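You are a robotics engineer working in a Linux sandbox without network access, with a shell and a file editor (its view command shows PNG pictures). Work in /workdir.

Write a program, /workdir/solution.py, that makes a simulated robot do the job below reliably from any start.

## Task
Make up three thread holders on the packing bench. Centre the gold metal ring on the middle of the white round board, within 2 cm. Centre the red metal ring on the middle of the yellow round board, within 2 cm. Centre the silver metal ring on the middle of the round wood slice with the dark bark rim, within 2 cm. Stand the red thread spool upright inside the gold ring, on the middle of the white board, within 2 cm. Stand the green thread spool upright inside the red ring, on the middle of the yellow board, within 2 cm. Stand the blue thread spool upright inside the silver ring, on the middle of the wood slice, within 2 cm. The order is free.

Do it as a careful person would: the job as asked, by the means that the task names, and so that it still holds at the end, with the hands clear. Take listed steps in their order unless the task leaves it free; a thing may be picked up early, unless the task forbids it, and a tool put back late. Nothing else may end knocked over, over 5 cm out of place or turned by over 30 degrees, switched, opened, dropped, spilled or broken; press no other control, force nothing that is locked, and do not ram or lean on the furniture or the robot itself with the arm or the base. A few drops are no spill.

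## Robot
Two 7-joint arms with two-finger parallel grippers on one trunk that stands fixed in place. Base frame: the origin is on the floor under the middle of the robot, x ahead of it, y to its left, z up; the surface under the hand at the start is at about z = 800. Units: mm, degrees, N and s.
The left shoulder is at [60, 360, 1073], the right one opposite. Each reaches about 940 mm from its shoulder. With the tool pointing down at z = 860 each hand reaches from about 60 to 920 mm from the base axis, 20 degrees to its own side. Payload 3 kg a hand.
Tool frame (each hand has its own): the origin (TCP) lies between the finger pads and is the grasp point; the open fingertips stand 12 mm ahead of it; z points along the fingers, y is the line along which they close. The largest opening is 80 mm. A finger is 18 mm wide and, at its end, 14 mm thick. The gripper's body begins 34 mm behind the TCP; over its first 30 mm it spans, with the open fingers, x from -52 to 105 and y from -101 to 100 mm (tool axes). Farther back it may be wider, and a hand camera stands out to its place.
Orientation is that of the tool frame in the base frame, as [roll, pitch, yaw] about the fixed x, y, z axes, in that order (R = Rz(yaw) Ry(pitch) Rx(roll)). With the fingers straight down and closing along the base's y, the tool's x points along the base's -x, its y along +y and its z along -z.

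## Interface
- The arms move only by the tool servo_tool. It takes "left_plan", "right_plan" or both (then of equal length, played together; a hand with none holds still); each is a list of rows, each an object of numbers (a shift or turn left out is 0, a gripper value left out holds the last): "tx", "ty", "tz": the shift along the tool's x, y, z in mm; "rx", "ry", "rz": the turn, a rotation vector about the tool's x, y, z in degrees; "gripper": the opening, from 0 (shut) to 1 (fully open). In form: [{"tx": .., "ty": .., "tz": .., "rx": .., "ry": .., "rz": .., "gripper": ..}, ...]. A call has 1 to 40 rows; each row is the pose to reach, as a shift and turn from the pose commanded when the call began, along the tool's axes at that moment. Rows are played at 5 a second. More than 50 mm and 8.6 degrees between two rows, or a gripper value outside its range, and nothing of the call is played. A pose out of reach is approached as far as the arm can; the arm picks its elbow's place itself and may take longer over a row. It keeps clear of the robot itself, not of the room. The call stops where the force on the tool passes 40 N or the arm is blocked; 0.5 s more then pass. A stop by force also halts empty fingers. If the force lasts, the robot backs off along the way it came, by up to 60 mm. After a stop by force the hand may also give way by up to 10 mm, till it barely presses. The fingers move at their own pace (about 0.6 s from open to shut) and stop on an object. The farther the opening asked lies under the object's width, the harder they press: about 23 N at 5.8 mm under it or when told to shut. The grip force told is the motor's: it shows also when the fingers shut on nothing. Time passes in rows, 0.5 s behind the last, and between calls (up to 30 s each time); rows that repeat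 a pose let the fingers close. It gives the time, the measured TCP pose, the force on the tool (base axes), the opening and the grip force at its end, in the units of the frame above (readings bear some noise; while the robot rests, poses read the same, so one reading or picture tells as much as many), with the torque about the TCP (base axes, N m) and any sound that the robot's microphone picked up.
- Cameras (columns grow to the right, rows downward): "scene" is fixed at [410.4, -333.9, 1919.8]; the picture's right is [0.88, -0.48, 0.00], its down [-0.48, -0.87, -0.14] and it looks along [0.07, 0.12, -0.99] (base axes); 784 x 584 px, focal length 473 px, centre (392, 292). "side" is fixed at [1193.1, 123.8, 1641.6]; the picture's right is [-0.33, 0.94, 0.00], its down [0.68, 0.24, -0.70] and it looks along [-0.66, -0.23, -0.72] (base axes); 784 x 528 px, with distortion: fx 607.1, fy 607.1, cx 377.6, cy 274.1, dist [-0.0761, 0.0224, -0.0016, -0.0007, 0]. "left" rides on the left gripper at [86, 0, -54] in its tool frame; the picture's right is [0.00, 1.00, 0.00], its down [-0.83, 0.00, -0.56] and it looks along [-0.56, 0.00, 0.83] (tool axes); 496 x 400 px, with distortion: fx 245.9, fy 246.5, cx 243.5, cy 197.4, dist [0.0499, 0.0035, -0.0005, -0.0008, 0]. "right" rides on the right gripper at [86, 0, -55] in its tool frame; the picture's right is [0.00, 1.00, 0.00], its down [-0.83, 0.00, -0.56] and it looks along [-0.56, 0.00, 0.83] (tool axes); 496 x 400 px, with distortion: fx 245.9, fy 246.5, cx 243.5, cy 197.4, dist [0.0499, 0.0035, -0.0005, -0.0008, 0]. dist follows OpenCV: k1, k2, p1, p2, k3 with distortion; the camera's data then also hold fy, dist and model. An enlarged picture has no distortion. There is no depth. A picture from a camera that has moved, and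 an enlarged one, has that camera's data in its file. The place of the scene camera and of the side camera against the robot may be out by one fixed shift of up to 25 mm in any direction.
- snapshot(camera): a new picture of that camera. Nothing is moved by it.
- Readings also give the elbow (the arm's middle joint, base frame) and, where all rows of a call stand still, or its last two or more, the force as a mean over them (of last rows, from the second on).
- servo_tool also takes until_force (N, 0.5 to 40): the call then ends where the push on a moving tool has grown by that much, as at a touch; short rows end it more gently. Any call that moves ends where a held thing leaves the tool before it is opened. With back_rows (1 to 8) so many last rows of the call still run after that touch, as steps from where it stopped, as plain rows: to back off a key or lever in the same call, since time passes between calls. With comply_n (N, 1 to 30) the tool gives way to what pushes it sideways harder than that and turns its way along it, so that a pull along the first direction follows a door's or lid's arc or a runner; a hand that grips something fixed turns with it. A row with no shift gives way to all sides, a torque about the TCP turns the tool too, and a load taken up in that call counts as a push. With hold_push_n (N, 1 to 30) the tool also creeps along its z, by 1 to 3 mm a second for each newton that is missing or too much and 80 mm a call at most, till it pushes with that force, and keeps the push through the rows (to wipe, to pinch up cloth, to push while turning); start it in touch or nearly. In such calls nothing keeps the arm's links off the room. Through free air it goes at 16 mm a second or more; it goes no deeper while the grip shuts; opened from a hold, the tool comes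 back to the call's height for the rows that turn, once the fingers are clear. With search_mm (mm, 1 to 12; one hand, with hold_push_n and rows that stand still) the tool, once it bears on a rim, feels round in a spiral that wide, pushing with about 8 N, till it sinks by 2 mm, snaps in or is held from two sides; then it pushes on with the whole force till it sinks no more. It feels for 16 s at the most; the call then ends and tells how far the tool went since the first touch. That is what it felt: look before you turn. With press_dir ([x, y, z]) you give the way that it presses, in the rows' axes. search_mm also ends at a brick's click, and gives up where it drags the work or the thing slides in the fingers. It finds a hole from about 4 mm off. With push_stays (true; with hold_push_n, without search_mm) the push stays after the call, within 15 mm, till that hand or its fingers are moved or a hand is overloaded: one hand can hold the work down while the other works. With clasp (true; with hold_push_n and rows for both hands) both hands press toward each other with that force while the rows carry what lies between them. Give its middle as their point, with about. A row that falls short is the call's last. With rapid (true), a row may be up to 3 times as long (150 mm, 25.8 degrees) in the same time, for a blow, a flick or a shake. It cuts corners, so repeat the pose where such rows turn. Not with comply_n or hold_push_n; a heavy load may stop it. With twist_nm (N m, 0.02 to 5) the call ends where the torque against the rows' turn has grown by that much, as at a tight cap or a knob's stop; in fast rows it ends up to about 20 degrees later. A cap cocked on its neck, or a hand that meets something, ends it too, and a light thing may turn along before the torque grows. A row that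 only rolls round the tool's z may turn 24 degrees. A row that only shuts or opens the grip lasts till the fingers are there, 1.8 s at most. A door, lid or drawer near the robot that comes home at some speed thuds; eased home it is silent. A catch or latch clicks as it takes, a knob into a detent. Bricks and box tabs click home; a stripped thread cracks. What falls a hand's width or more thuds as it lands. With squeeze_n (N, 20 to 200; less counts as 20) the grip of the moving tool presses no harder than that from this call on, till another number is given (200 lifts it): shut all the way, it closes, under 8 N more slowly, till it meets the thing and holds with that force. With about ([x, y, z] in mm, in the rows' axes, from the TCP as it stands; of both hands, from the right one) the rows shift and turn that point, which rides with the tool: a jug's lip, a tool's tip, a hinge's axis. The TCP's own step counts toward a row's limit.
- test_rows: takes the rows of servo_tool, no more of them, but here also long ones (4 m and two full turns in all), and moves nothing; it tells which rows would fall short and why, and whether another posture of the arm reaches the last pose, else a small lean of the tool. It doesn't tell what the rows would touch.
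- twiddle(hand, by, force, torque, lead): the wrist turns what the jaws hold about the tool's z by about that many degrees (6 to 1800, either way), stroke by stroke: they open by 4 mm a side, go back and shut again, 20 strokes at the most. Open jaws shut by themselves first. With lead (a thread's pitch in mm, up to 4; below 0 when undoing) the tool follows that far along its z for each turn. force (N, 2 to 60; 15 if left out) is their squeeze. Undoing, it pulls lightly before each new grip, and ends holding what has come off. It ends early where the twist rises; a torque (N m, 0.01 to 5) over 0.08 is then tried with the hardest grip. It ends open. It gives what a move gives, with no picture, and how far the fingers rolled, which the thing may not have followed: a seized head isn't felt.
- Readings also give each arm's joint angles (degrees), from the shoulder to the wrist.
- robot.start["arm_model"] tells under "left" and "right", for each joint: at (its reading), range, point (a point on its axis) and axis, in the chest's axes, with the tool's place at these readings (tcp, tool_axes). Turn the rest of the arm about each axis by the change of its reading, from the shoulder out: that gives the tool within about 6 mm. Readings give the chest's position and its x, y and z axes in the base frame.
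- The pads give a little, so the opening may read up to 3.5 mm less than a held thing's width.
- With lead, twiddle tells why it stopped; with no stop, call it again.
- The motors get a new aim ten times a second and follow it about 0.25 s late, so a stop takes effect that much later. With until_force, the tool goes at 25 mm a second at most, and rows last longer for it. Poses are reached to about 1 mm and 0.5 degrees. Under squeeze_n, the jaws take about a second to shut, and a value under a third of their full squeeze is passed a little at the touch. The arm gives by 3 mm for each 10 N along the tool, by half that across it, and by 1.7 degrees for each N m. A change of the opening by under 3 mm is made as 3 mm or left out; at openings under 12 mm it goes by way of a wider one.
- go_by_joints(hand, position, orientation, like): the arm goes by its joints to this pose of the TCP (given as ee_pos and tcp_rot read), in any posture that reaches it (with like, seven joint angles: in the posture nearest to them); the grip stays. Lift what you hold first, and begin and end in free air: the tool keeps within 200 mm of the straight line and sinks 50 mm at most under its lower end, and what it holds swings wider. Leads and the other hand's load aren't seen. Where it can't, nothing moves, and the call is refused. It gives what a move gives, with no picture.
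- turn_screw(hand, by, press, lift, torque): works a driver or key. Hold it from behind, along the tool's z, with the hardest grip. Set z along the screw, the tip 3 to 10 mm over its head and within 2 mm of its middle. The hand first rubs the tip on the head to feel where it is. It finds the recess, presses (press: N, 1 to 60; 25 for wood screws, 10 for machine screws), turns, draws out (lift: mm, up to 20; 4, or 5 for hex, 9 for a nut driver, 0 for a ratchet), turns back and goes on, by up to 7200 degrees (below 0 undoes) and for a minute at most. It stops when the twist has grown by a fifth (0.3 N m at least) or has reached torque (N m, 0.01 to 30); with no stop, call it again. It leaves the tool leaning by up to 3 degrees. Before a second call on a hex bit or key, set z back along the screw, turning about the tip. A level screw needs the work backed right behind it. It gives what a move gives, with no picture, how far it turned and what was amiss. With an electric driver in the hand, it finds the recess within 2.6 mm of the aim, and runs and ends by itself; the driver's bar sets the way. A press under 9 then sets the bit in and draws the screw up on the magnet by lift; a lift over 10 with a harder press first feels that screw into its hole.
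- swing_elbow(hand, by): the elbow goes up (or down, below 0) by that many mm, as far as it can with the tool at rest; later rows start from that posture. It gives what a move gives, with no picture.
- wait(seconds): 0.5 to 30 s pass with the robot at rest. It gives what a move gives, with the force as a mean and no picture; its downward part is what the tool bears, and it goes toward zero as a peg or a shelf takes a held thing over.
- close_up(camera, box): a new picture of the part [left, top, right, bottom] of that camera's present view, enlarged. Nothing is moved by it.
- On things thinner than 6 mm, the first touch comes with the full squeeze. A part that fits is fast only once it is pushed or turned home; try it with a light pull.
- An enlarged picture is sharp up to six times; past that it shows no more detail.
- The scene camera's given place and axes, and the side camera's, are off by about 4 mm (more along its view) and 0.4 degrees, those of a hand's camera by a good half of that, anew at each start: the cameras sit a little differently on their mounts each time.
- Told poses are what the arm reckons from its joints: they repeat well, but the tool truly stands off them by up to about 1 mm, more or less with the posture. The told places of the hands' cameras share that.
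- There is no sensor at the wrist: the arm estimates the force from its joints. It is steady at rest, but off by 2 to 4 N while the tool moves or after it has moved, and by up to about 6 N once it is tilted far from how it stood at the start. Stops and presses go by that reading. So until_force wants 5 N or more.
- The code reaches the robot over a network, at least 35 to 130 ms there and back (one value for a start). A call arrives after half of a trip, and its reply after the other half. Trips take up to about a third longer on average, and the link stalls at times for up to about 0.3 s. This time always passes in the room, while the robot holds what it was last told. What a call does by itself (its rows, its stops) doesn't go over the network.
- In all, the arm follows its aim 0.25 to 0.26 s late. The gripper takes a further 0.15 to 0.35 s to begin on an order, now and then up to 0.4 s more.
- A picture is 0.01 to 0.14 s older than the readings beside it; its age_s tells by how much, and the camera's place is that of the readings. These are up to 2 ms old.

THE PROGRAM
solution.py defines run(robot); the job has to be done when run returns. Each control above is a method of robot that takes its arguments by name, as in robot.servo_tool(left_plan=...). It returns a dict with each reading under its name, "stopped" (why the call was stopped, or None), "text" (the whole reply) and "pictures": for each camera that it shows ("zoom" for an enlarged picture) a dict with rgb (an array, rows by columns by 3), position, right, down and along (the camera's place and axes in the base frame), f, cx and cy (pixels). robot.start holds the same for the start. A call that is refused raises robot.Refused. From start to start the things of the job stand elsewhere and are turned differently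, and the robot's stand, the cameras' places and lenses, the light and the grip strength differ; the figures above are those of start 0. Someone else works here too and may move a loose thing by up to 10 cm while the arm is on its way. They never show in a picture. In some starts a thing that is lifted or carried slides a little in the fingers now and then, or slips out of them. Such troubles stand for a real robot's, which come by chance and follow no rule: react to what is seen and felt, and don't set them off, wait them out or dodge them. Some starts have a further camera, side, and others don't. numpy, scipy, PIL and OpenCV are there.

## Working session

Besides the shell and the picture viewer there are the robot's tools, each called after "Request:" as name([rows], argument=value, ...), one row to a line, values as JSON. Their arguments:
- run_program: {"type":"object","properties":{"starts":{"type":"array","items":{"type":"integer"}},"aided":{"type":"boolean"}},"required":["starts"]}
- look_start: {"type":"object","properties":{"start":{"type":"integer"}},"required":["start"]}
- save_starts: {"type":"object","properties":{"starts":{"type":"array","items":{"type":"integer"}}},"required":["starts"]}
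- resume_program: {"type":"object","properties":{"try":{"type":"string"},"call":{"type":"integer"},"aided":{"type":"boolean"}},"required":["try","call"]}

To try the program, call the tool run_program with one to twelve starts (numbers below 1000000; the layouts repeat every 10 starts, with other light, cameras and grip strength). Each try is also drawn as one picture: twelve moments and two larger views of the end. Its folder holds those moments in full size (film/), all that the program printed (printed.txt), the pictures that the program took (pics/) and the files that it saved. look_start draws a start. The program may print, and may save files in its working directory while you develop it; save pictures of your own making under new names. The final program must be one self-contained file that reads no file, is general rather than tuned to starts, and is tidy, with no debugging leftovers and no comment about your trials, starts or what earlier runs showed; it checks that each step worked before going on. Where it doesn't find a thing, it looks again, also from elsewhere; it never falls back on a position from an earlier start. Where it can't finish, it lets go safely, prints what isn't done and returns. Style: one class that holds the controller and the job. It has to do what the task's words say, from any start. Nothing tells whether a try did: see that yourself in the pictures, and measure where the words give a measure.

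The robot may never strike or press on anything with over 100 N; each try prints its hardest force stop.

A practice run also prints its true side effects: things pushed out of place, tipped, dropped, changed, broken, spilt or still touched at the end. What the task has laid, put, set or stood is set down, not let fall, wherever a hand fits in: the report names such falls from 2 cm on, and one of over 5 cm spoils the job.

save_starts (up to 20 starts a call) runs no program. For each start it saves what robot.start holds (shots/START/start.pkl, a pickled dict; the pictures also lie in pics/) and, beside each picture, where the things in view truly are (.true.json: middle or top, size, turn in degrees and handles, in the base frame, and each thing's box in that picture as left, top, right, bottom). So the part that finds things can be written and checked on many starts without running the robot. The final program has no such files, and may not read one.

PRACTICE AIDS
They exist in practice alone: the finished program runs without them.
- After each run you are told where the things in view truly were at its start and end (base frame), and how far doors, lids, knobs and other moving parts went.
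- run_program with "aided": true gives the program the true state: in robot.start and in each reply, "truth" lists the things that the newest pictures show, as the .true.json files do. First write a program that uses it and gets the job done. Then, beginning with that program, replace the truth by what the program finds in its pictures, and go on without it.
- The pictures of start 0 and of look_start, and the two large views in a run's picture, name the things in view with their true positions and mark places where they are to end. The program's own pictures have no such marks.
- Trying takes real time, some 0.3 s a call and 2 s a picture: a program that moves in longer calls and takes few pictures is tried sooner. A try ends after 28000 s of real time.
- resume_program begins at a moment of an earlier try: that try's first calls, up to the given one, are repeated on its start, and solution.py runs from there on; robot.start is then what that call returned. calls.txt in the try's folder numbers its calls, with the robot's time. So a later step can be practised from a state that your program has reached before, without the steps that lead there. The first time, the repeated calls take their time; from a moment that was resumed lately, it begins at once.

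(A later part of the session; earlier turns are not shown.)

View /workdir/view/scene0.png

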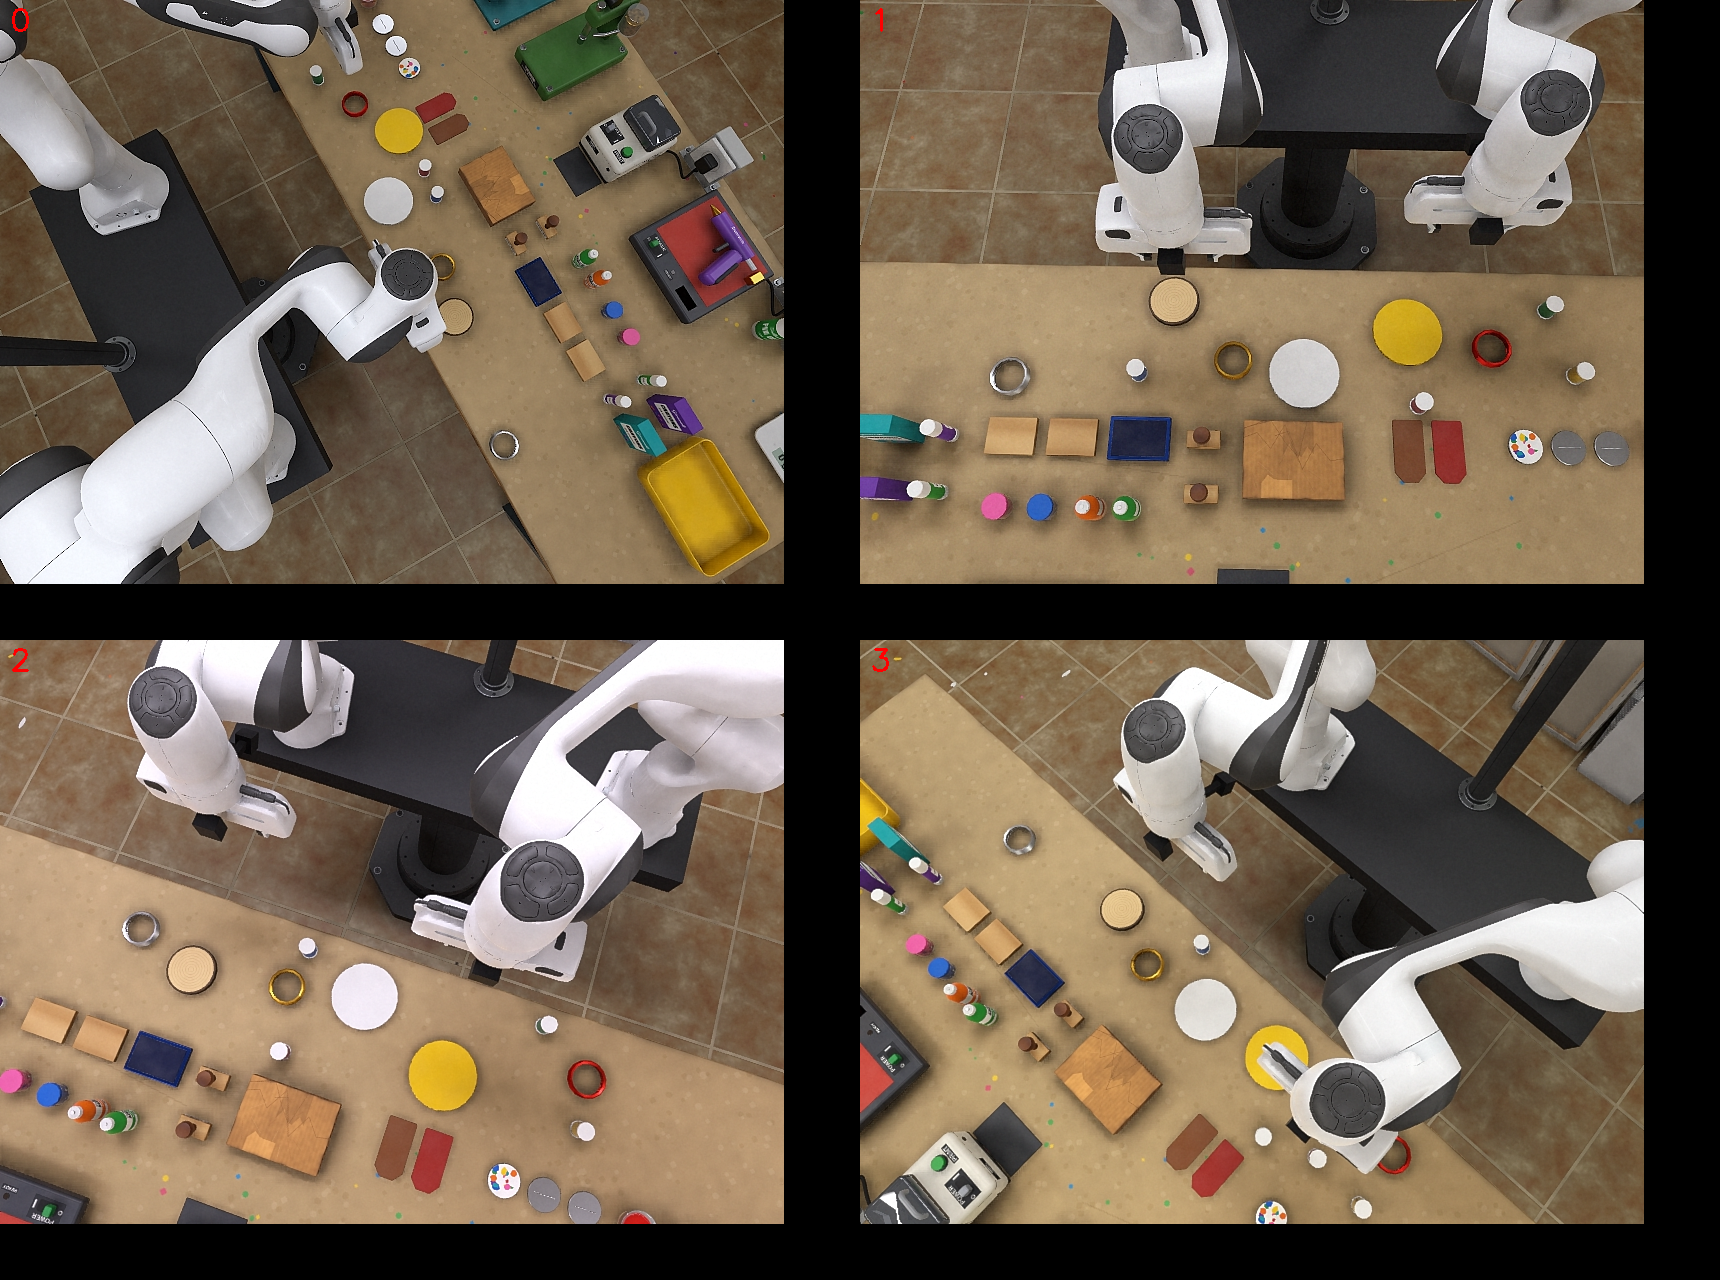

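View /workdir/view/scene1.png

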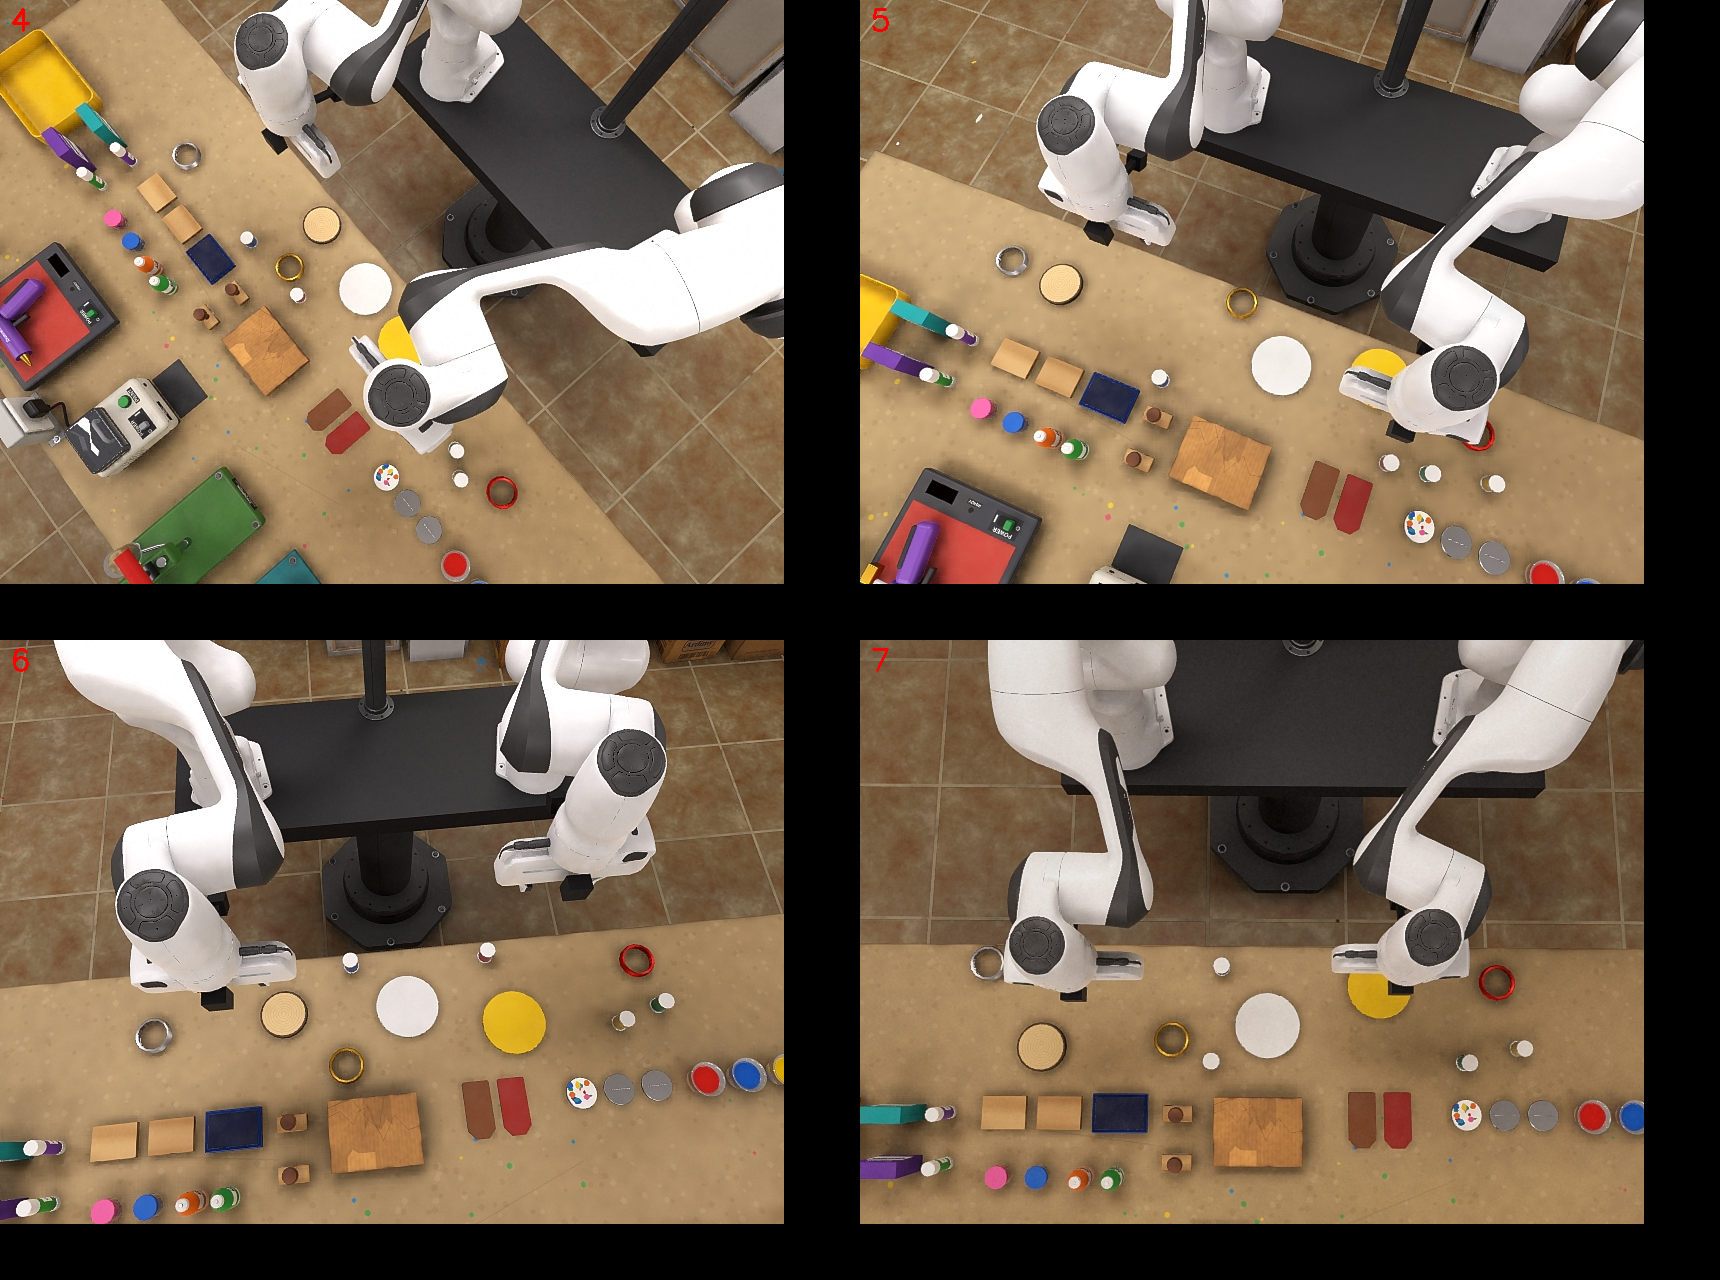

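View /workdir/view/scene2.png

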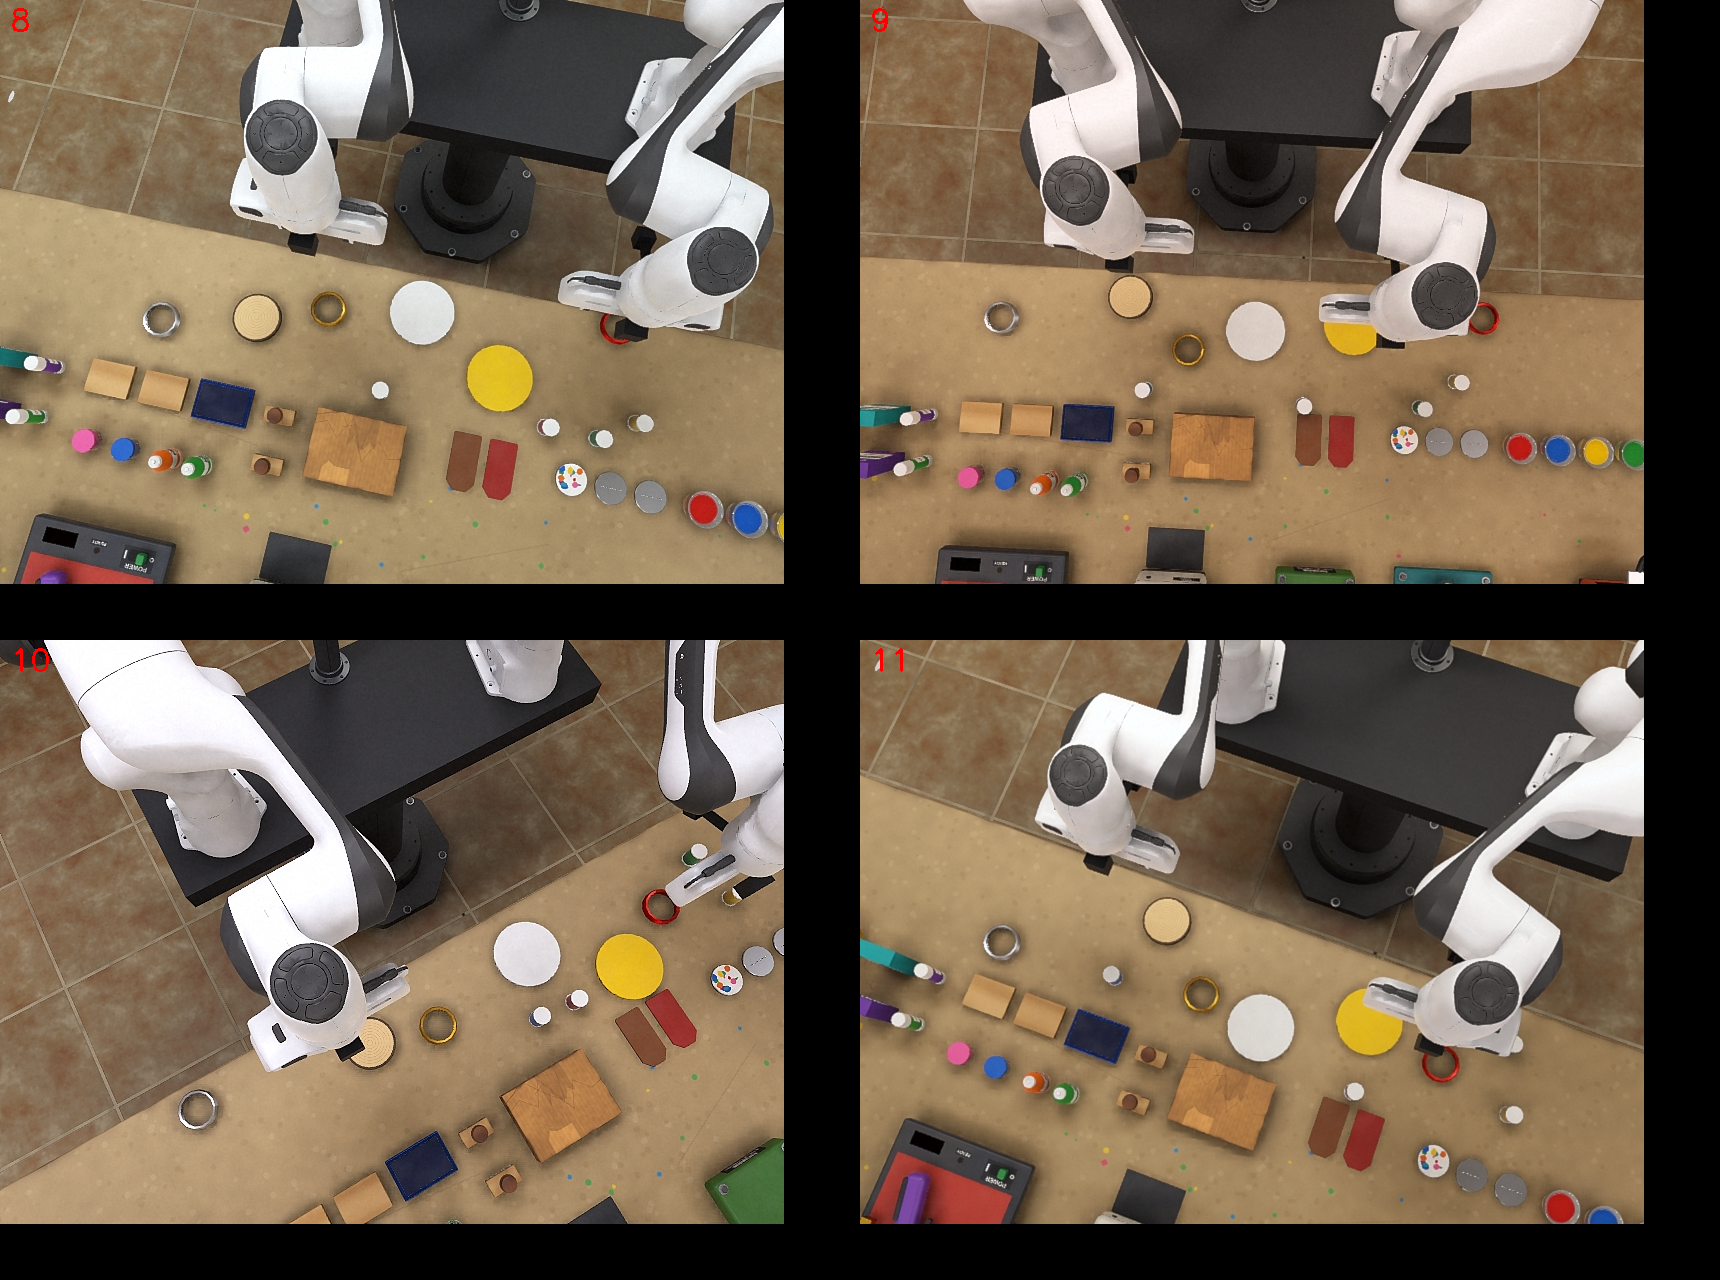

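```bash
cd /workdir; cat > /tmp/m.py <<'E'
import pickle,numpy as np,cv2
for g in range(2):
    rows=[]
    for s in range(6*g,6*g+6,2):
        r=[]
        for t in (s,s+1):
            d=pickle.load(open(f'shots/{t}/start.pkl','rb'))
            for c in ('right','left'):
                im=d['pictures'][c]['rgb'].copy()
                cv2.putText(im,str(t)+c[0],(10,30),0,1,(255,0,0),2)
                r.append(im)
        rows.append(np.hstack(r))
    cv2.imwrite(f'view/hand{g}.png',np.vstack(rows)[...,::-1])
E
python3 /tmp/m.py
```

```text
(no output)
```

View /workdir/view/hand0.png

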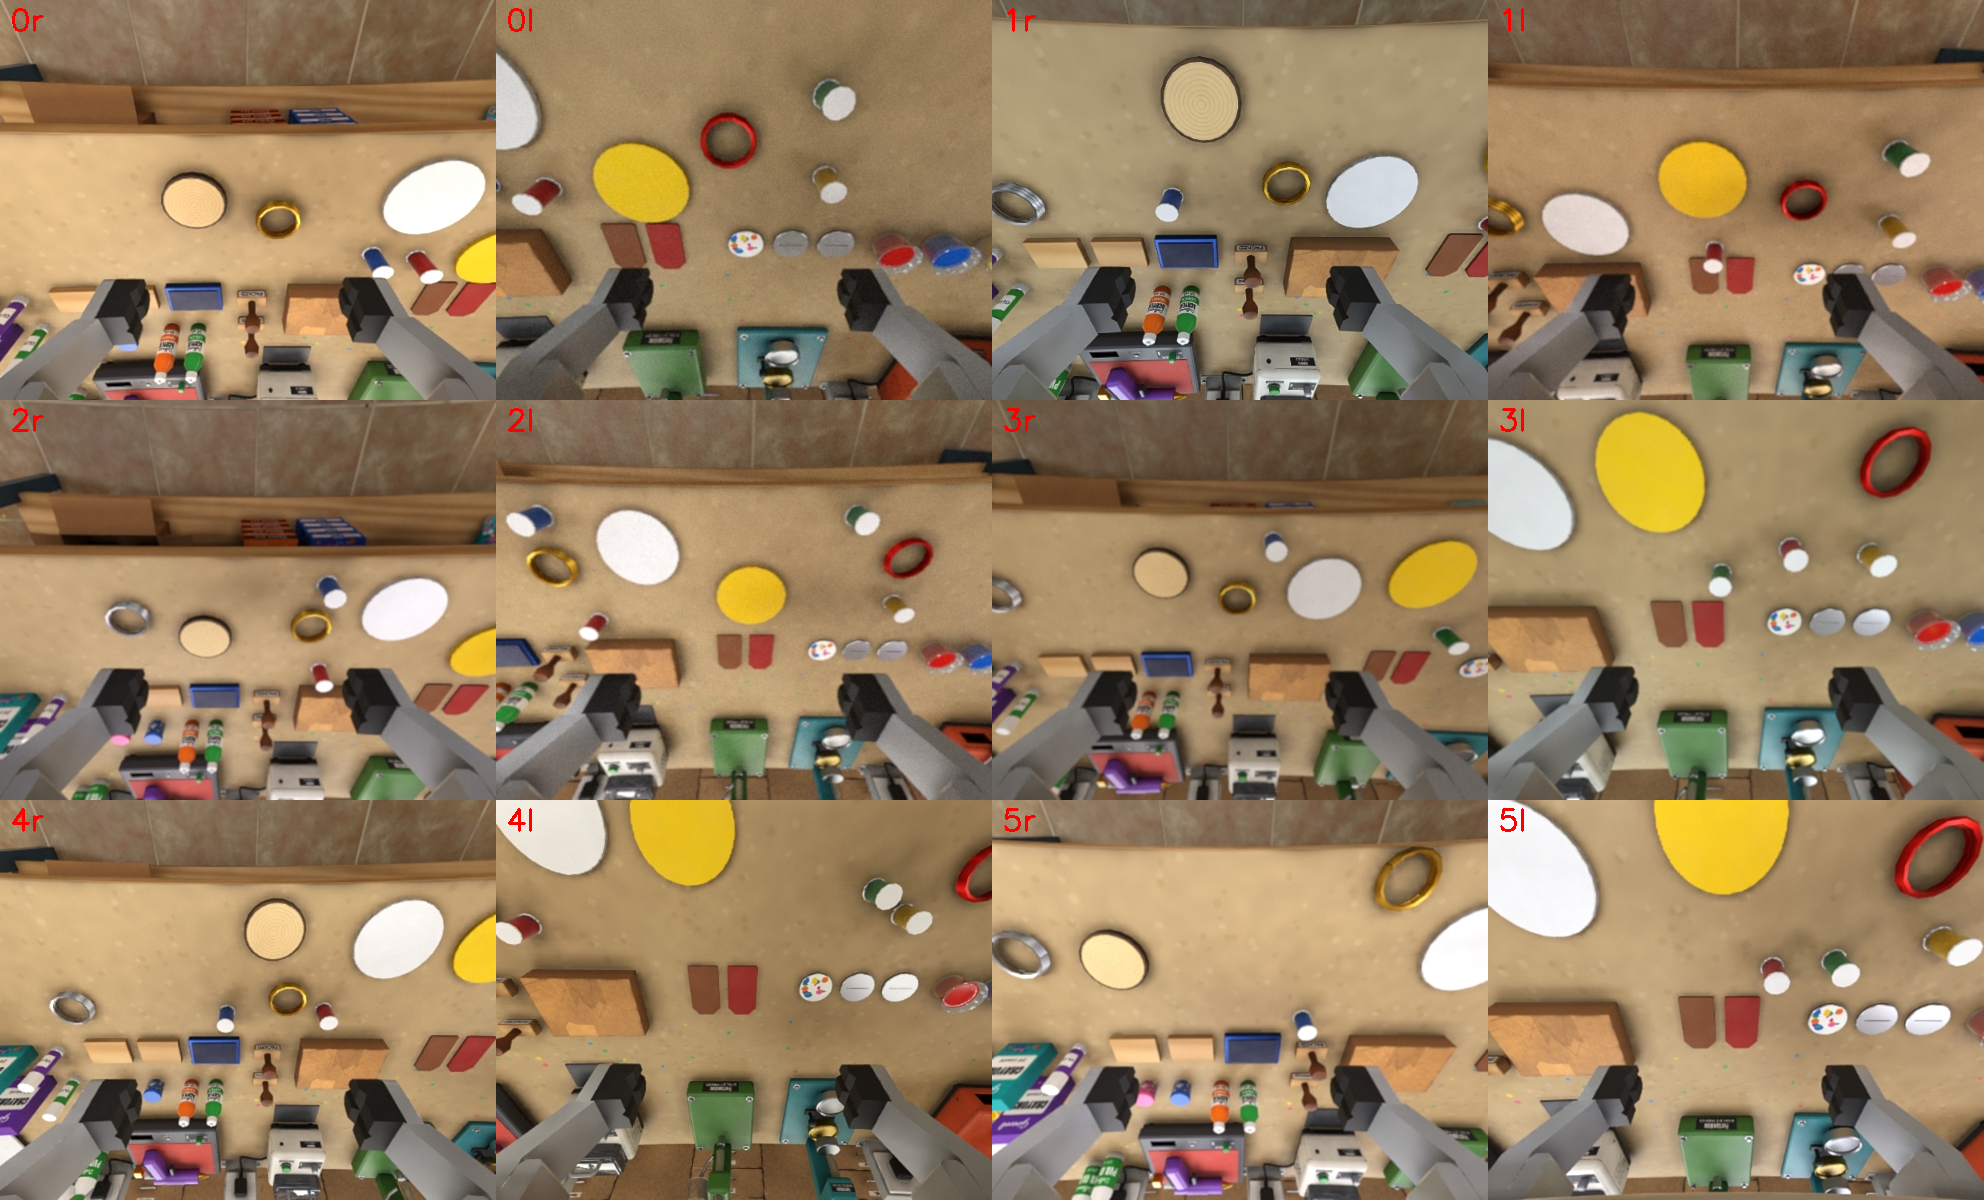

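```bash
cd /workdir; cat > solution.py <<'E'
import numpy as np, time, pickle
from scipy.spatial.transform import Rotation as Rot

def down(yaw, pitch=0):
    return Rot.from_euler('z', yaw, degrees=True) * Rot.from_euler('y', pitch, degrees=True) * Rot.from_matrix(np.diag([-1., 1, -1]))

class X:
    def __init__(s, robot):
        s.r = robot; s.now = dict(robot.start); s.truth = robot.start.get('truth')
    def take(s, rep, tag=''):
        s.now.update(rep)
        print(tag, 't', rep.get('t'), 'stopped', rep.get('stopped'), 'pics', list(rep.get('pictures', {})), flush=True)
        return rep
    def pose(s, h):
        return np.array(s.now[h+'_ee_pos']), Rot.from_euler('xyz', s.now[h+'_tcp_rot'], degrees=True)
    def move(s, h, p, R=None, g=None, step=40, hold=0, **kw):
        p0, R0 = s.pose(h)
        R = R0 if R is None else R
        d = R0.inv().apply(np.array(p, float)-p0); rv = (R0.inv()*R).as_rotvec(degrees=True)
        n = int(max(1, np.ceil(np.linalg.norm(d)/step), np.ceil(np.linalg.norm(rv)/8)))
        rows = []
        for i in list(range(1, n+1))+[n]*hold:
            row = dict(zip(('tx','ty','tz','rx','ry','rz'), map(float, np.r_[d, rv]*i/n)))
            if g is not None: row['gripper'] = g/80
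            rows.append(row)
        t0 = time.time()
        rep = s.take(s.r.servo_tool(**{h+'_plan': rows}, **kw), 'move')
        print('   want', np.round(p,1), 'got', s.now[h+'_ee_pos'], s.now[h+'_tcp_rot'], 'F', s.now[h+'_ft_force'], 'w', s.now[h+'_grip_width'], s.now[h+'_grip_force'], 'real', round(time.time()-t0,1))
        return rep

def run(robot):
    x = X(robot)
    print(robot.start['truth'])
    print([a for a in dir(robot) if not a.startswith('_')])
    rep = x.move('left', [641, 267, 900], down(0))
    print(rep['text']); print({k: v for k, v in rep.items() if k not in ('pictures','text')})
    rep = robot.snapshot(camera='left'); print(rep['text'], list(rep))
    rep = robot.close_up(camera='left', box=[150, 100, 350, 300]); print(rep['text'], {k: (v if k != 'rgb' else v.shape) for k, v in rep['pictures']['zoom'].items()})
    x.move('left', [641, 267, 815], down(0), step=20, hold=1)
    robot.snapshot(camera='left')
    robot.close_up(camera='side', box=[480, 280, 720, 480])
    x.move('left', [641, 267, 815], down(0), g=0, hold=3)
    robot.snapshot(camera='left')
    x.move('left', [641, 267, 870], down(0), step=20)
    x.move('left', [704, 153, 870], down(0), step=30)
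    robot.snapshot(camera='left')
    x.move('left', [704, 153, 830], down(0), step=20)
    rep = x.move('left', [704, 153, 817], down(0), step=1.5, until_force=6)
    print(rep['text'])
    p, R = x.pose('left')
    x.move('left', p, R, g=80, hold=2)
    x.move('left', [704, 153, 920], down(0), step=30)
    robot.snapshot(camera='left')
    x.move('left', [591, 373, 920], down(0), g=50)
    robot.snapshot(camera='left')
    robot.close_up(camera='left', box=[180, 90, 320, 230])
    x.move('left', [591, 373, 832], down(0), step=20, hold=1)
    robot.snapshot(camera='left')
    x.move('left', [591, 373, 832], down(0), g=0, hold=3)
    robot.snapshot(camera='left')
    robot.close_up(camera='side', box=[560, 280, 784, 480])
    x.move('left', [591, 373, 890], down(0), step=20)
    x.move('left', [704, 153, 890], down(0), step=30)
    robot.snapshot(camera='left')
    x.move('left', [704, 153, 848], down(0), step=20)
    rep = x.move('left', [704, 153, 835], down(0), step=1.5, until_force=6)
    print(rep['text'])
    p, R = x.pose('left')
    x.move('left', p, R, g=50, hold=2)
    x.move('left', [704, 153, 950], down(0), step=30)
    rep = robot.snapshot(camera='left')
    print(rep['truth'])
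    rep = robot.test_rows(left_plan=[dict(tx=0, ty=-400, tz=110)])
    print(rep)
E
```

```text
(no output)
```

Request:
run_program(starts=[0], aided=true)

```text
start 0: the program ran to its end; ended at 33 s after 33 calls; force stops 0; side effects: thread spool tipped; picture: runs/002_start0/film.png
truly, at the start (base frame, mm): wire coil middle [626.0, -199.0, 808.0], turned -113.0 degrees; round board middle [594.0, 6.0, 804.0], turned 172.0 degrees; wire coil middle [641.0, 267.0, 808.0], turned 169.0 degrees; round board middle [704.0, 153.0, 804.0], turned 89.0 degrees; wire coil middle [548.0, -622.0, 808.0], turned 71.0 degrees; wood slice middle [594.0, -317.0, 806.0], turned 88.0 degrees; thread spool middle [708.0, 31.0, 821.0], turned -134.0 degrees; thread spool middle [591.0, 373.0, 821.0], turned 69.0 degrees; thread spool middle [701.0, -41.0, 821.0], turned 109.0 degrees; thread spool middle [690.0, 390.0, 821.0], turned 90.0 degrees; badge front middle [810.0, 290.0, 803.0], turned 90.0 degrees; badge back middle [810.0, 360.0, 803.0], turned 90.0 degrees; leather tag middle [820.0, 165.0, 802.0], turned -90.0 degrees; badge back middle [810.0, 430.0, 803.0], turned 90.0 degrees; leather tag middle [820.0, 100.0, 802.0], turned -90.0 degrees; paint pot middle [810.0, 510.0, 818.0], turned 90.0 degrees
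truly, at the end (base frame, mm): wire coil middle [626.0, -199.0, 808.0], turned -113.0 degrees; round board middle [594.0, 6.0, 804.0], turned 172.0 degrees; wire coil middle [704.0, 156.0, 816.0], turned 169.0 degrees; round board middle [704.0, 153.0, 804.0], turned 89.0 degrees; wire coil middle [548.0, -622.0, 808.0], turned 71.0 degrees; wood slice middle [594.0, -317.0, 806.0], turned 88.0 degrees; thread spool middle [708.0, 31.0, 821.0], turned -134.0 degrees; thread spool middle [596.0, 287.0, 814.0], turned 109.0 degrees; thread spool middle [701.0, -41.0, 821.0], turned 109.0 degrees; leather tag middle [820.0, 165.0, 802.0], turned -90.0 degrees; leather tag middle [820.0, 100.0, 802.0], turned -90.0 degrees; badge front middle [810.0, 290.0, 803.0], turned 90.0 degrees; thread spool middle [690.0, 390.0, 821.0], turned 90.0 degrees; badge back middle [810.0, 360.0, 803.0], turned 90.0 degrees; flat kit box middle [840.0, -90.0, 815.0], turned -90.0 degrees; badge back middle [810.0, 430.0, 803.0], turned 90.0 degrees
 and 0.0 degrees; no clear posture reaches the last pose from here)', 'left hand would fall short': 'row 1 (row 1: the arm is stretched; short by 125.0 mm and 0.0 degrees; no clear posture reaches the last pose from here)', 'truth': [{'name': 'wire coil', 'centre': [626.0, -199.0, 808.0], 'size': [66.0, 63.0, 16.0], 'yaw': -113.0, 'tilt': 0, 'foot_top_z': [800.0, 816.0]}, {'name': 'round board', 'centre': [594.0, 6.0, 804.0], 'size': [120.0, 120.0, 8.0], 'yaw': 172.0, 'tilt': 0, 'foot_top_z': [800.0, 808.0]}, {'name': 'wire coil', 'centre': [704.0, 156.0, 816.0], 'size': [66.0, 63.0, 16.0], 'yaw': 169.0, 'tilt': 0, 'foot_top_z': [808.0, 824.0]}, {'name': 'round board', 'centre': [704.0, 153.0, 804.0], 'size': [120.0, 120.0, 8.0], 'yaw': 89.0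, 'tilt': 0, 'foot_top_z': [800.0, 808.0]}, {'name': 'wire coil', 'centre': [548.0, -622.0, 808.0], 'size': [66.0, 63.0, 16.0], 'yaw': 71.0, 'tilt': 0, 'foot_top_z': [800.0, 816.0]}, {'name': 'wood slice', 'centre': [594.0, -317.0, 806.0], 'size': [90.0, 90.0, 12.0], 'yaw': 88.0, 'tilt': 0, 'foot_top_z': [800.0, 812.0]}, {'name': 'thread spool', 'centre': [708.0, 31.0, 821.0], 'size': [30.0, 29.0, 42.0], 'yaw': -134.0, 'tilt': 0, 'foot_top_z': [800.0, 842.0]}, {'name': 'thread spool', 'centre': [596.0, 287.0, 814.0], 'size': [30.0, 29.0, 42.0], 'yaw': 109.0, 'tilt': 90, 'foot_top_z': [794.0, 835.0]}, {'name': 'thread spool', 'centre': [701.0, -41.0, 821.0], 'size': [30.0, 29.0, 42.0], 'yaw': 109.0, 'tilt': 0, 'foot_top_z': [800.0, 842.0]}, {'name': 'leather tag', 'centre': [820.0, 165.0, 802.0], 'size': [50.0, 100.0, 4.0], 'yaw': -90.0, 'tilt': 0, 'foot_top_z': [800.0, 804.0]}, {'name': 'leather tag', 'centre': [820.0, 100.0, 802.0], 'size': [50.0, 100.0, 4.0], 'yaw': -90.0, 'tilt': 0, 'foot_top_z': [800.0, 804.0]}, {'name': 'badge front', 'centre': [810.0, 290.0, 803.0], 'size': [56.0, 56.0, 6.0], 'yaw': 90.0, 'tilt': 0, 'foot_top_z': [800.0, 806.0]}, {'name': 'thread spool', 'centre': [690.0, 390.0, 821.0], 'size': [30.0, 29.0, 42.0], 'yaw': 90.0, 'tilt': 0, 'foot_top_z': [800.0, 842.0]}, {'name': 'badge back', 'centre': [810.0, 360.0, 803.0], 'size': [56.0, 56.0, 6.0], 'yaw': 90.0, 'tilt': 0, 'foot_top_z': [800.0, 806.0]}, {'name': 'flat kit box', 'centre': [840.0, -90.0, 815.0], 'size': [160.0, 120.0, 30.0], 'yaw': -90.0, 'tilt': 0, 'foot_top_z': [800.0, 830.0]}, {'name': 'badge back', 'centre': [810.0, 430.0, 803.0], 'size': [56.0, 56.0, 6.0], 'yaw': 90.0, 'tilt': 0, 'foot_top_z': [800.0, 806.0]}], 'pictures': {}}
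```

```bash
cd /workdir; ls runs/002_start0 runs/002_start0/*/; cut -c1-420 runs/002_start0/printed.txt; cat runs/002_start0/calls.txt | cut -c1-200
```

```text
runs/002_start0:
calls.txt
film
film.png
pics
printed.txt
solution.py

runs/002_start0/film/:
00_0s.png
01_5s.png
02_5s.png
03_12s.png
04_12s.png
05_18s.png
06_18s.png
07_24s.png
08_24s.png
09_29s.png
10_29s.png
11_33s.png

runs/002_start0/pics/:
000_left.json
000_left.png
000_right.json
000_right.png
000_scene.json
000_scene.png
000_side.json
000_side.png
002_left.json
002_left.png
003_zoom.json
003_zoom.png
005_left.json
005_left.png
006_zoom.json
006_zoom.png
009_left.json
009_left.png
012_left.json
012_left.png
018_left.json
018_left.png
021_left.json
021_left.png
022_zoom.json
022_zoom.png
024_left.json
024_left.png
026_left.json
026_left.png
027_zoom.json
027_zoom.png
031_left.json
031_left.png
037_left.json
037_left.png
[{'name': 'wire coil', 'centre': [626.0, -199.0, 808.0], 'size': [66.0, 63.0, 16.0], 'yaw': -113.0, 'tilt': 0, 'foot_top_z': [800.0, 816.0]}, {'name': 'round board', 'centre': [594.0, 6.0, 804.0], 'size': [120.0, 120.0, 8.0], 'yaw': 172.0, 'tilt': 0, 'foot_top_z': [800.0, 808.0]}, {'name': 'wire coil', 'centre': [641.0, 267.0, 808.0], 'size': [66.0, 63.0, 16.0], 'yaw': 169.0, 'tilt': 0, 'foot_top_z': [800.0, 816.0]},
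['Refused', 'start']
move t 1.4 stopped None pics []
   want [641 267 900] got [641.5, 266.9, 900.7] [-180.0, -0.1, -179.9] F [0.2, -2.4, -0.6] w 80.0 0.0 real 1.6
t: 1.4
left_ee_pos: [641.5, 266.9, 900.7]
left_tcp_rot: [-180.0, -0.1, -179.9]
left_ft_force: [0.2, -2.4, -0.6]
left_torque: [0.16, 0.08, 0.0]
left_grip_width: 80.0
left_grip_force: 0.0
left_joint angles: [6.7, 20.1, 2.4, 118.6, -1.3, 41.4, 10.0]
left_elbow: [244.2, 335.0, 1341.0]
right_ee_pos: [485.1, -249.3, 1034.8]
right_tcp_rot: [180.0, 0.0, -180.0]
right_ft_force: [-0.8, 0.3, 1.0]
right_torque: [0.07, 0.0, -0.15]
right_grip_width: 80.0
right_grip_force: 0.1
right_joint angles: [6.8, -16.2, 7.6, 141.9, 2.6, 54.2, 12.5]
right_elbow: [49.1, -350.0, 1399.0]
left joints allow a turn about the tool's z of: [250.0, -140.0]
chest position: [-0.2, -0.1, 1073.0]
chest axes: [[1.0, 0.0, 0.0002], [0.0, 1.0, 0.0001], [-0.0002, -0.0001, 1.0]]
{'stopped': None, 't': 1.4, 'left_ee_pos': [641.5, 266.9, 900.7], 'left_tcp_rot': [-180.0, -0.1, -179.9], 'left_ft_force': [0.2, -2.4, -0.6], 'left_torque': [0.16, 0.08, 0.0], 'left_grip_width': 80.0, 'left_grip_force': 0.0, 'left_joint angles': [6.7, 20.1, 2.4, 118.6, -1.3, 41.4, 10.0], 'left_elbow': [244.2, 335.0, 1341.0], 'right_ee_pos': [485.1, -249.3, 1034.8], 'right_tcp_rot': [180.0, 0.0, -180.0], 'right_ft_for
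taken ['stopped', 'text', 'taken', 'truth', 'pictures']
1.99 times; it has an f, cx and cy of its own {'position': array([555.9, 265.8, 954.6]), 'right': array([-1.3e-03,  1.0e+00,  7.0e-04]), 'down': array([8.279e-01, 7.000e-04, 5.610e-01]), 'along': array([ 0.561 ,  0.0014, -0.8279]), 'f': 489.9, 'cx': 235.0, 'cy': 191.8, 'age_s': 0.031, 'rgb': (394, 496, 3)}
move t 3.4 stopped None pics []
   want [641 267 815] got [640.7, 266.9, 814.2] [-180.0, -0.1, -180.0] F [0.9, 0.6, 1.4] w 80.0 0.1 real 1.7
move t 5.4 stopped None pics []
   want [641 267 815] got [640.8, 267.4, 815.3] [-179.8, 0.3, -179.9] F [0.7, 1.0, 1.3] w 64.7 22.9 real 2.1
move t 6.7 stopped None pics []
   want [641 267 870] got [641.3, 267.1, 870.1] [179.9, 0.0, 179.6] F [0.0, 1.6, -2.0] w 64.7 23.1 real 1.6
move t 9.0 stopped None pics []
   want [704 153 870] got [704.4, 152.5, 869.7] [179.9, -0.2, -179.9] F [0.0, 0.7, -1.0] w 64.7 22.5 real 2.9
move t 10.1 stopped None pics []
   want [704 153 830] got [703.7, 154.1, 829.8] [-179.9, 0.2, -179.9] F [1.4, 0.3, 0.3] w 64.7 22.6 real 1.3
move t 12.4 stopped stopped in row 9 (left hand): the force on the tool changed by as much as was asked; the commanded pose now lies on the row's line, as far along as the tool got pics []
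   want [704 153 817] got [704.2, 153.2, 823.1] [-180.0, 0.1, -179.9] F [1.6, -0.1, 1.3] w 64.7 23.3 real 2.5
t: 12.4
left_ee_pos: [704.2, 153.2, 823.1]
left_tcp_rot: [-180.0, 0.1, -179.9]
left_ft_force: [1.6, -0.1, 1.3]
left_torque: [0.15, 0.22, 0.05]
left_grip_width: 64.7
left_grip_force: 23.3
left_joint angles: [14.9, 40.8, 3.3, 97.0, -3.2, 42.2, 19.9]
left_elbow: [318.8, 285.9, 1258.0]
right_ee_pos: [485.4, -249.3, 1034.7]
right_tcp_rot: [180.0, 0.0, -180.0]
right_ft_force: [-0.5, 0.3, 1.4]
right_torque: [0.01, -0.01, -0.13]
right_grip_width: 80.0
right_grip_force: 0.1
right_joint angles: [6.8, -16.2, 7.6, 141.8, 2.6, 54.2, 12.5]
right_elbow: [49.1, -350.0, 1399.0]
left joints allow a turn about the tool's z of: [260.0, -130.0]
chest position: [-0.0, 0.0, 1073.0]
chest axes: [[1.0, 0.0, 0.0], [0.0, 1.0, 0.0], [0.0, 0.0, 1.0]]
stopped in row 9 (left hand): the force on the tool changed by as much as was asked; the commanded pose now lies on the row's line, as far along as the tool got
move t 14.9 stopped None pics []
   want [704.2 153.2 823.1] got [703.8, 152.3, 823.0] [-180.0, 0.1, -179.9] F [1.2, -0.6, 0.5] w 79.7 0.1 real 2.2
move t 16.3 stopped None pics []
   want [704 153 920] got [704.1, 153.2, 919.5] [179.9, -0.1, -179.9] F [1.6, -0.1, -0.4] w 79.7 0.1 real 1.7
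move t 18.4 stopped None pics []
   want [591 373 920] got [592.3, 372.9, 920.6] [180.0, 0.1, 179.5] F [1.3, -1.9, 1.1] w 49.7 0.1 real 2.4
move t 20.3 stopped None pics []
   want [591 373 832] got [591.3, 373.5, 831.7] [179.9, -0.2, -179.9] F [-0.1, -0.4, -1.1] w 49.7 0.0 real 2.3
move t 22.2 stopped None pics []
   want [591 373 832] got [590.3, 372.6, 831.8] [-179.9, 0.1, -179.9] F [-0.3, -0.6, -0.9] w 28.3 22.9 real 3.0
move t 23.6 stopped None pics []
   want [591 373 890] got [590.8, 373.8, 890.3] [-179.9, 0.1, -179.9] F [2.6, -0.3, -0.2] w 28.3 22.8 real 1.4
move t 25.0 stopped stopped in row 5 (left hand): the held thing left the tool; the commanded pose is now the measured one pics []
   want [704 153 890] got [652.3, 254.1, 890.2] [179.8, -0.2, -179.7] F [1.3, 0.8, 0.3] w 15.3 0.2 real 2.0
move t 27.1 stopped None pics []
   want [704 153 848] got [704.0, 152.9, 847.7] [-180.0, 0.0, 179.9] F [1.7, 0.1, 0.9] w 0.0 18.4 real 1.7
move t 29.4 stopped None pics []
   want [704 153 835] got [704.0, 152.8, 835.2] [-180.0, 0.1, 179.9] F [1.7, -0.1, -0.5] w 0.0 17.9 real 1.8
t: 29.4
left_ee_pos: [704.0, 152.8, 835.2]
left_tcp_rot: [-180.0, 0.1, 179.9]
left_ft_force: [1.7, -0.1, -0.5]
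left_torque: [0.06, 0.14, 0.03]
left_grip_width: 0.0
left_grip_force: 17.9
left_joint angles: [15.2, 39.5, 3.0, 97.2, -2.8, 43.3, 19.4]
left_elbow: [314.0, 286.0, 1264.0]
right_ee_pos: [485.5, -249.5, 1034.6]
right_tcp_rot: [180.0, 0.0, -180.0]
right_ft_force: [0.1, -1.2, -0.5]
right_torque: [0.22, 0.11, -0.09]
right_grip_width: 80.0
right_grip_force: 0.0
right_joint angles: [6.8, -16.2, 7.6, 141.8, 2.6, 54.2, 12.5]
right_elbow: [49.1, -350.0, 1399.0]
left joints allow a turn about the tool's z of: [260.0, -130.0]
chest position: [-0.0, 0.0, 1073.0]
chest axes: [[1.0, 0.0, 0.0], [0.0, 1.0, 0.0], [0.0, 0.0, 1.0]]
move t 31.0 stopped None pics []
   want [704.  152.8 835.2] got [704.0, 152.8, 835.2] [-180.0, 0.1, 179.9] F [2.2, 0.2, -0.6] w 50.4 0.2 real 1.6
move t 32.4 stopped None pics []
   want [704 153 950] got [704.1, 153.1, 949.7] [-180.0, 0.1, 179.9] F [0.5, 0.5, -0.1] w 50.4 0.0 real 1.3
[{'name': 'wire coil', 'centre': [626.0, -199.0, 808.0], 'size': [66.0, 63.0, 16.0], 'yaw': -113.0, 'tilt': 0, 'foot_top_z': [800.0, 816.0]}, {'name': 'round board', 'centre': [594.0, 6.0, 804.0], 'size': [120.0, 120.0, 8.0], 'yaw': 172.0, 'tilt': 0, 'foot_top_z': [800.0, 808.0]}, {'name': 'wire coil', 'centre': [704.0, 156.0, 816.0], 'size': [66.0, 63.0, 16.0], 'yaw': 169.0, 'tilt': 0, 'foot_top_z': [808.0, 824.0]},
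{'stopped': None, 'text': 'left hand would fall short: row 1 (row 1: the arm is stretched; short by 125.0 mm and 0.0 degrees; no clear posture reaches the last pose from here)', 'left hand would fall short': 'row 1 (row 1: the arm is stretched; short by 125.0 mm and 0.0 degrees; no clear posture reaches the last pose from here)', 'truth': [{'name': 'wire coil', 'centre': [626.0, -199.0, 808.0], 'size': [66.0, 63.0, 1
1 1.4 s servo_tool
2 1.5 s snapshot
3 1.6 s close_up
4 3.4 s servo_tool
5 3.5 s snapshot
6 3.5 s close_up
7 5.4 s servo_tool
8 5.5 s snapshot
9 6.7 s servo_tool
10 9.0 s servo_tool
11 9.1 s snapshot
12 10.1 s servo_tool
13 12.4 s servo_tool
14 14.9 s servo_tool
15 16.3 s servo_tool
16 16.4 s snapshot
17 18.4 s servo_tool
18 18.4 s snapshot
19 18.5 s close_up
20 20.3 s servo_tool
21 20.3 s snapshot
22 22.2 s servo_tool
23 22.3 s snapshot
24 22.4 s close_up
25 23.6 s servo_tool
26 25.0 s servo_tool
27 25.1 s snapshot
28 27.1 s servo_tool
29 29.4 s servo_tool
30 31.0 s servo_tool
31 32.4 s servo_tool
32 32.4 s snapshot
33 32.5 s test_rows
```

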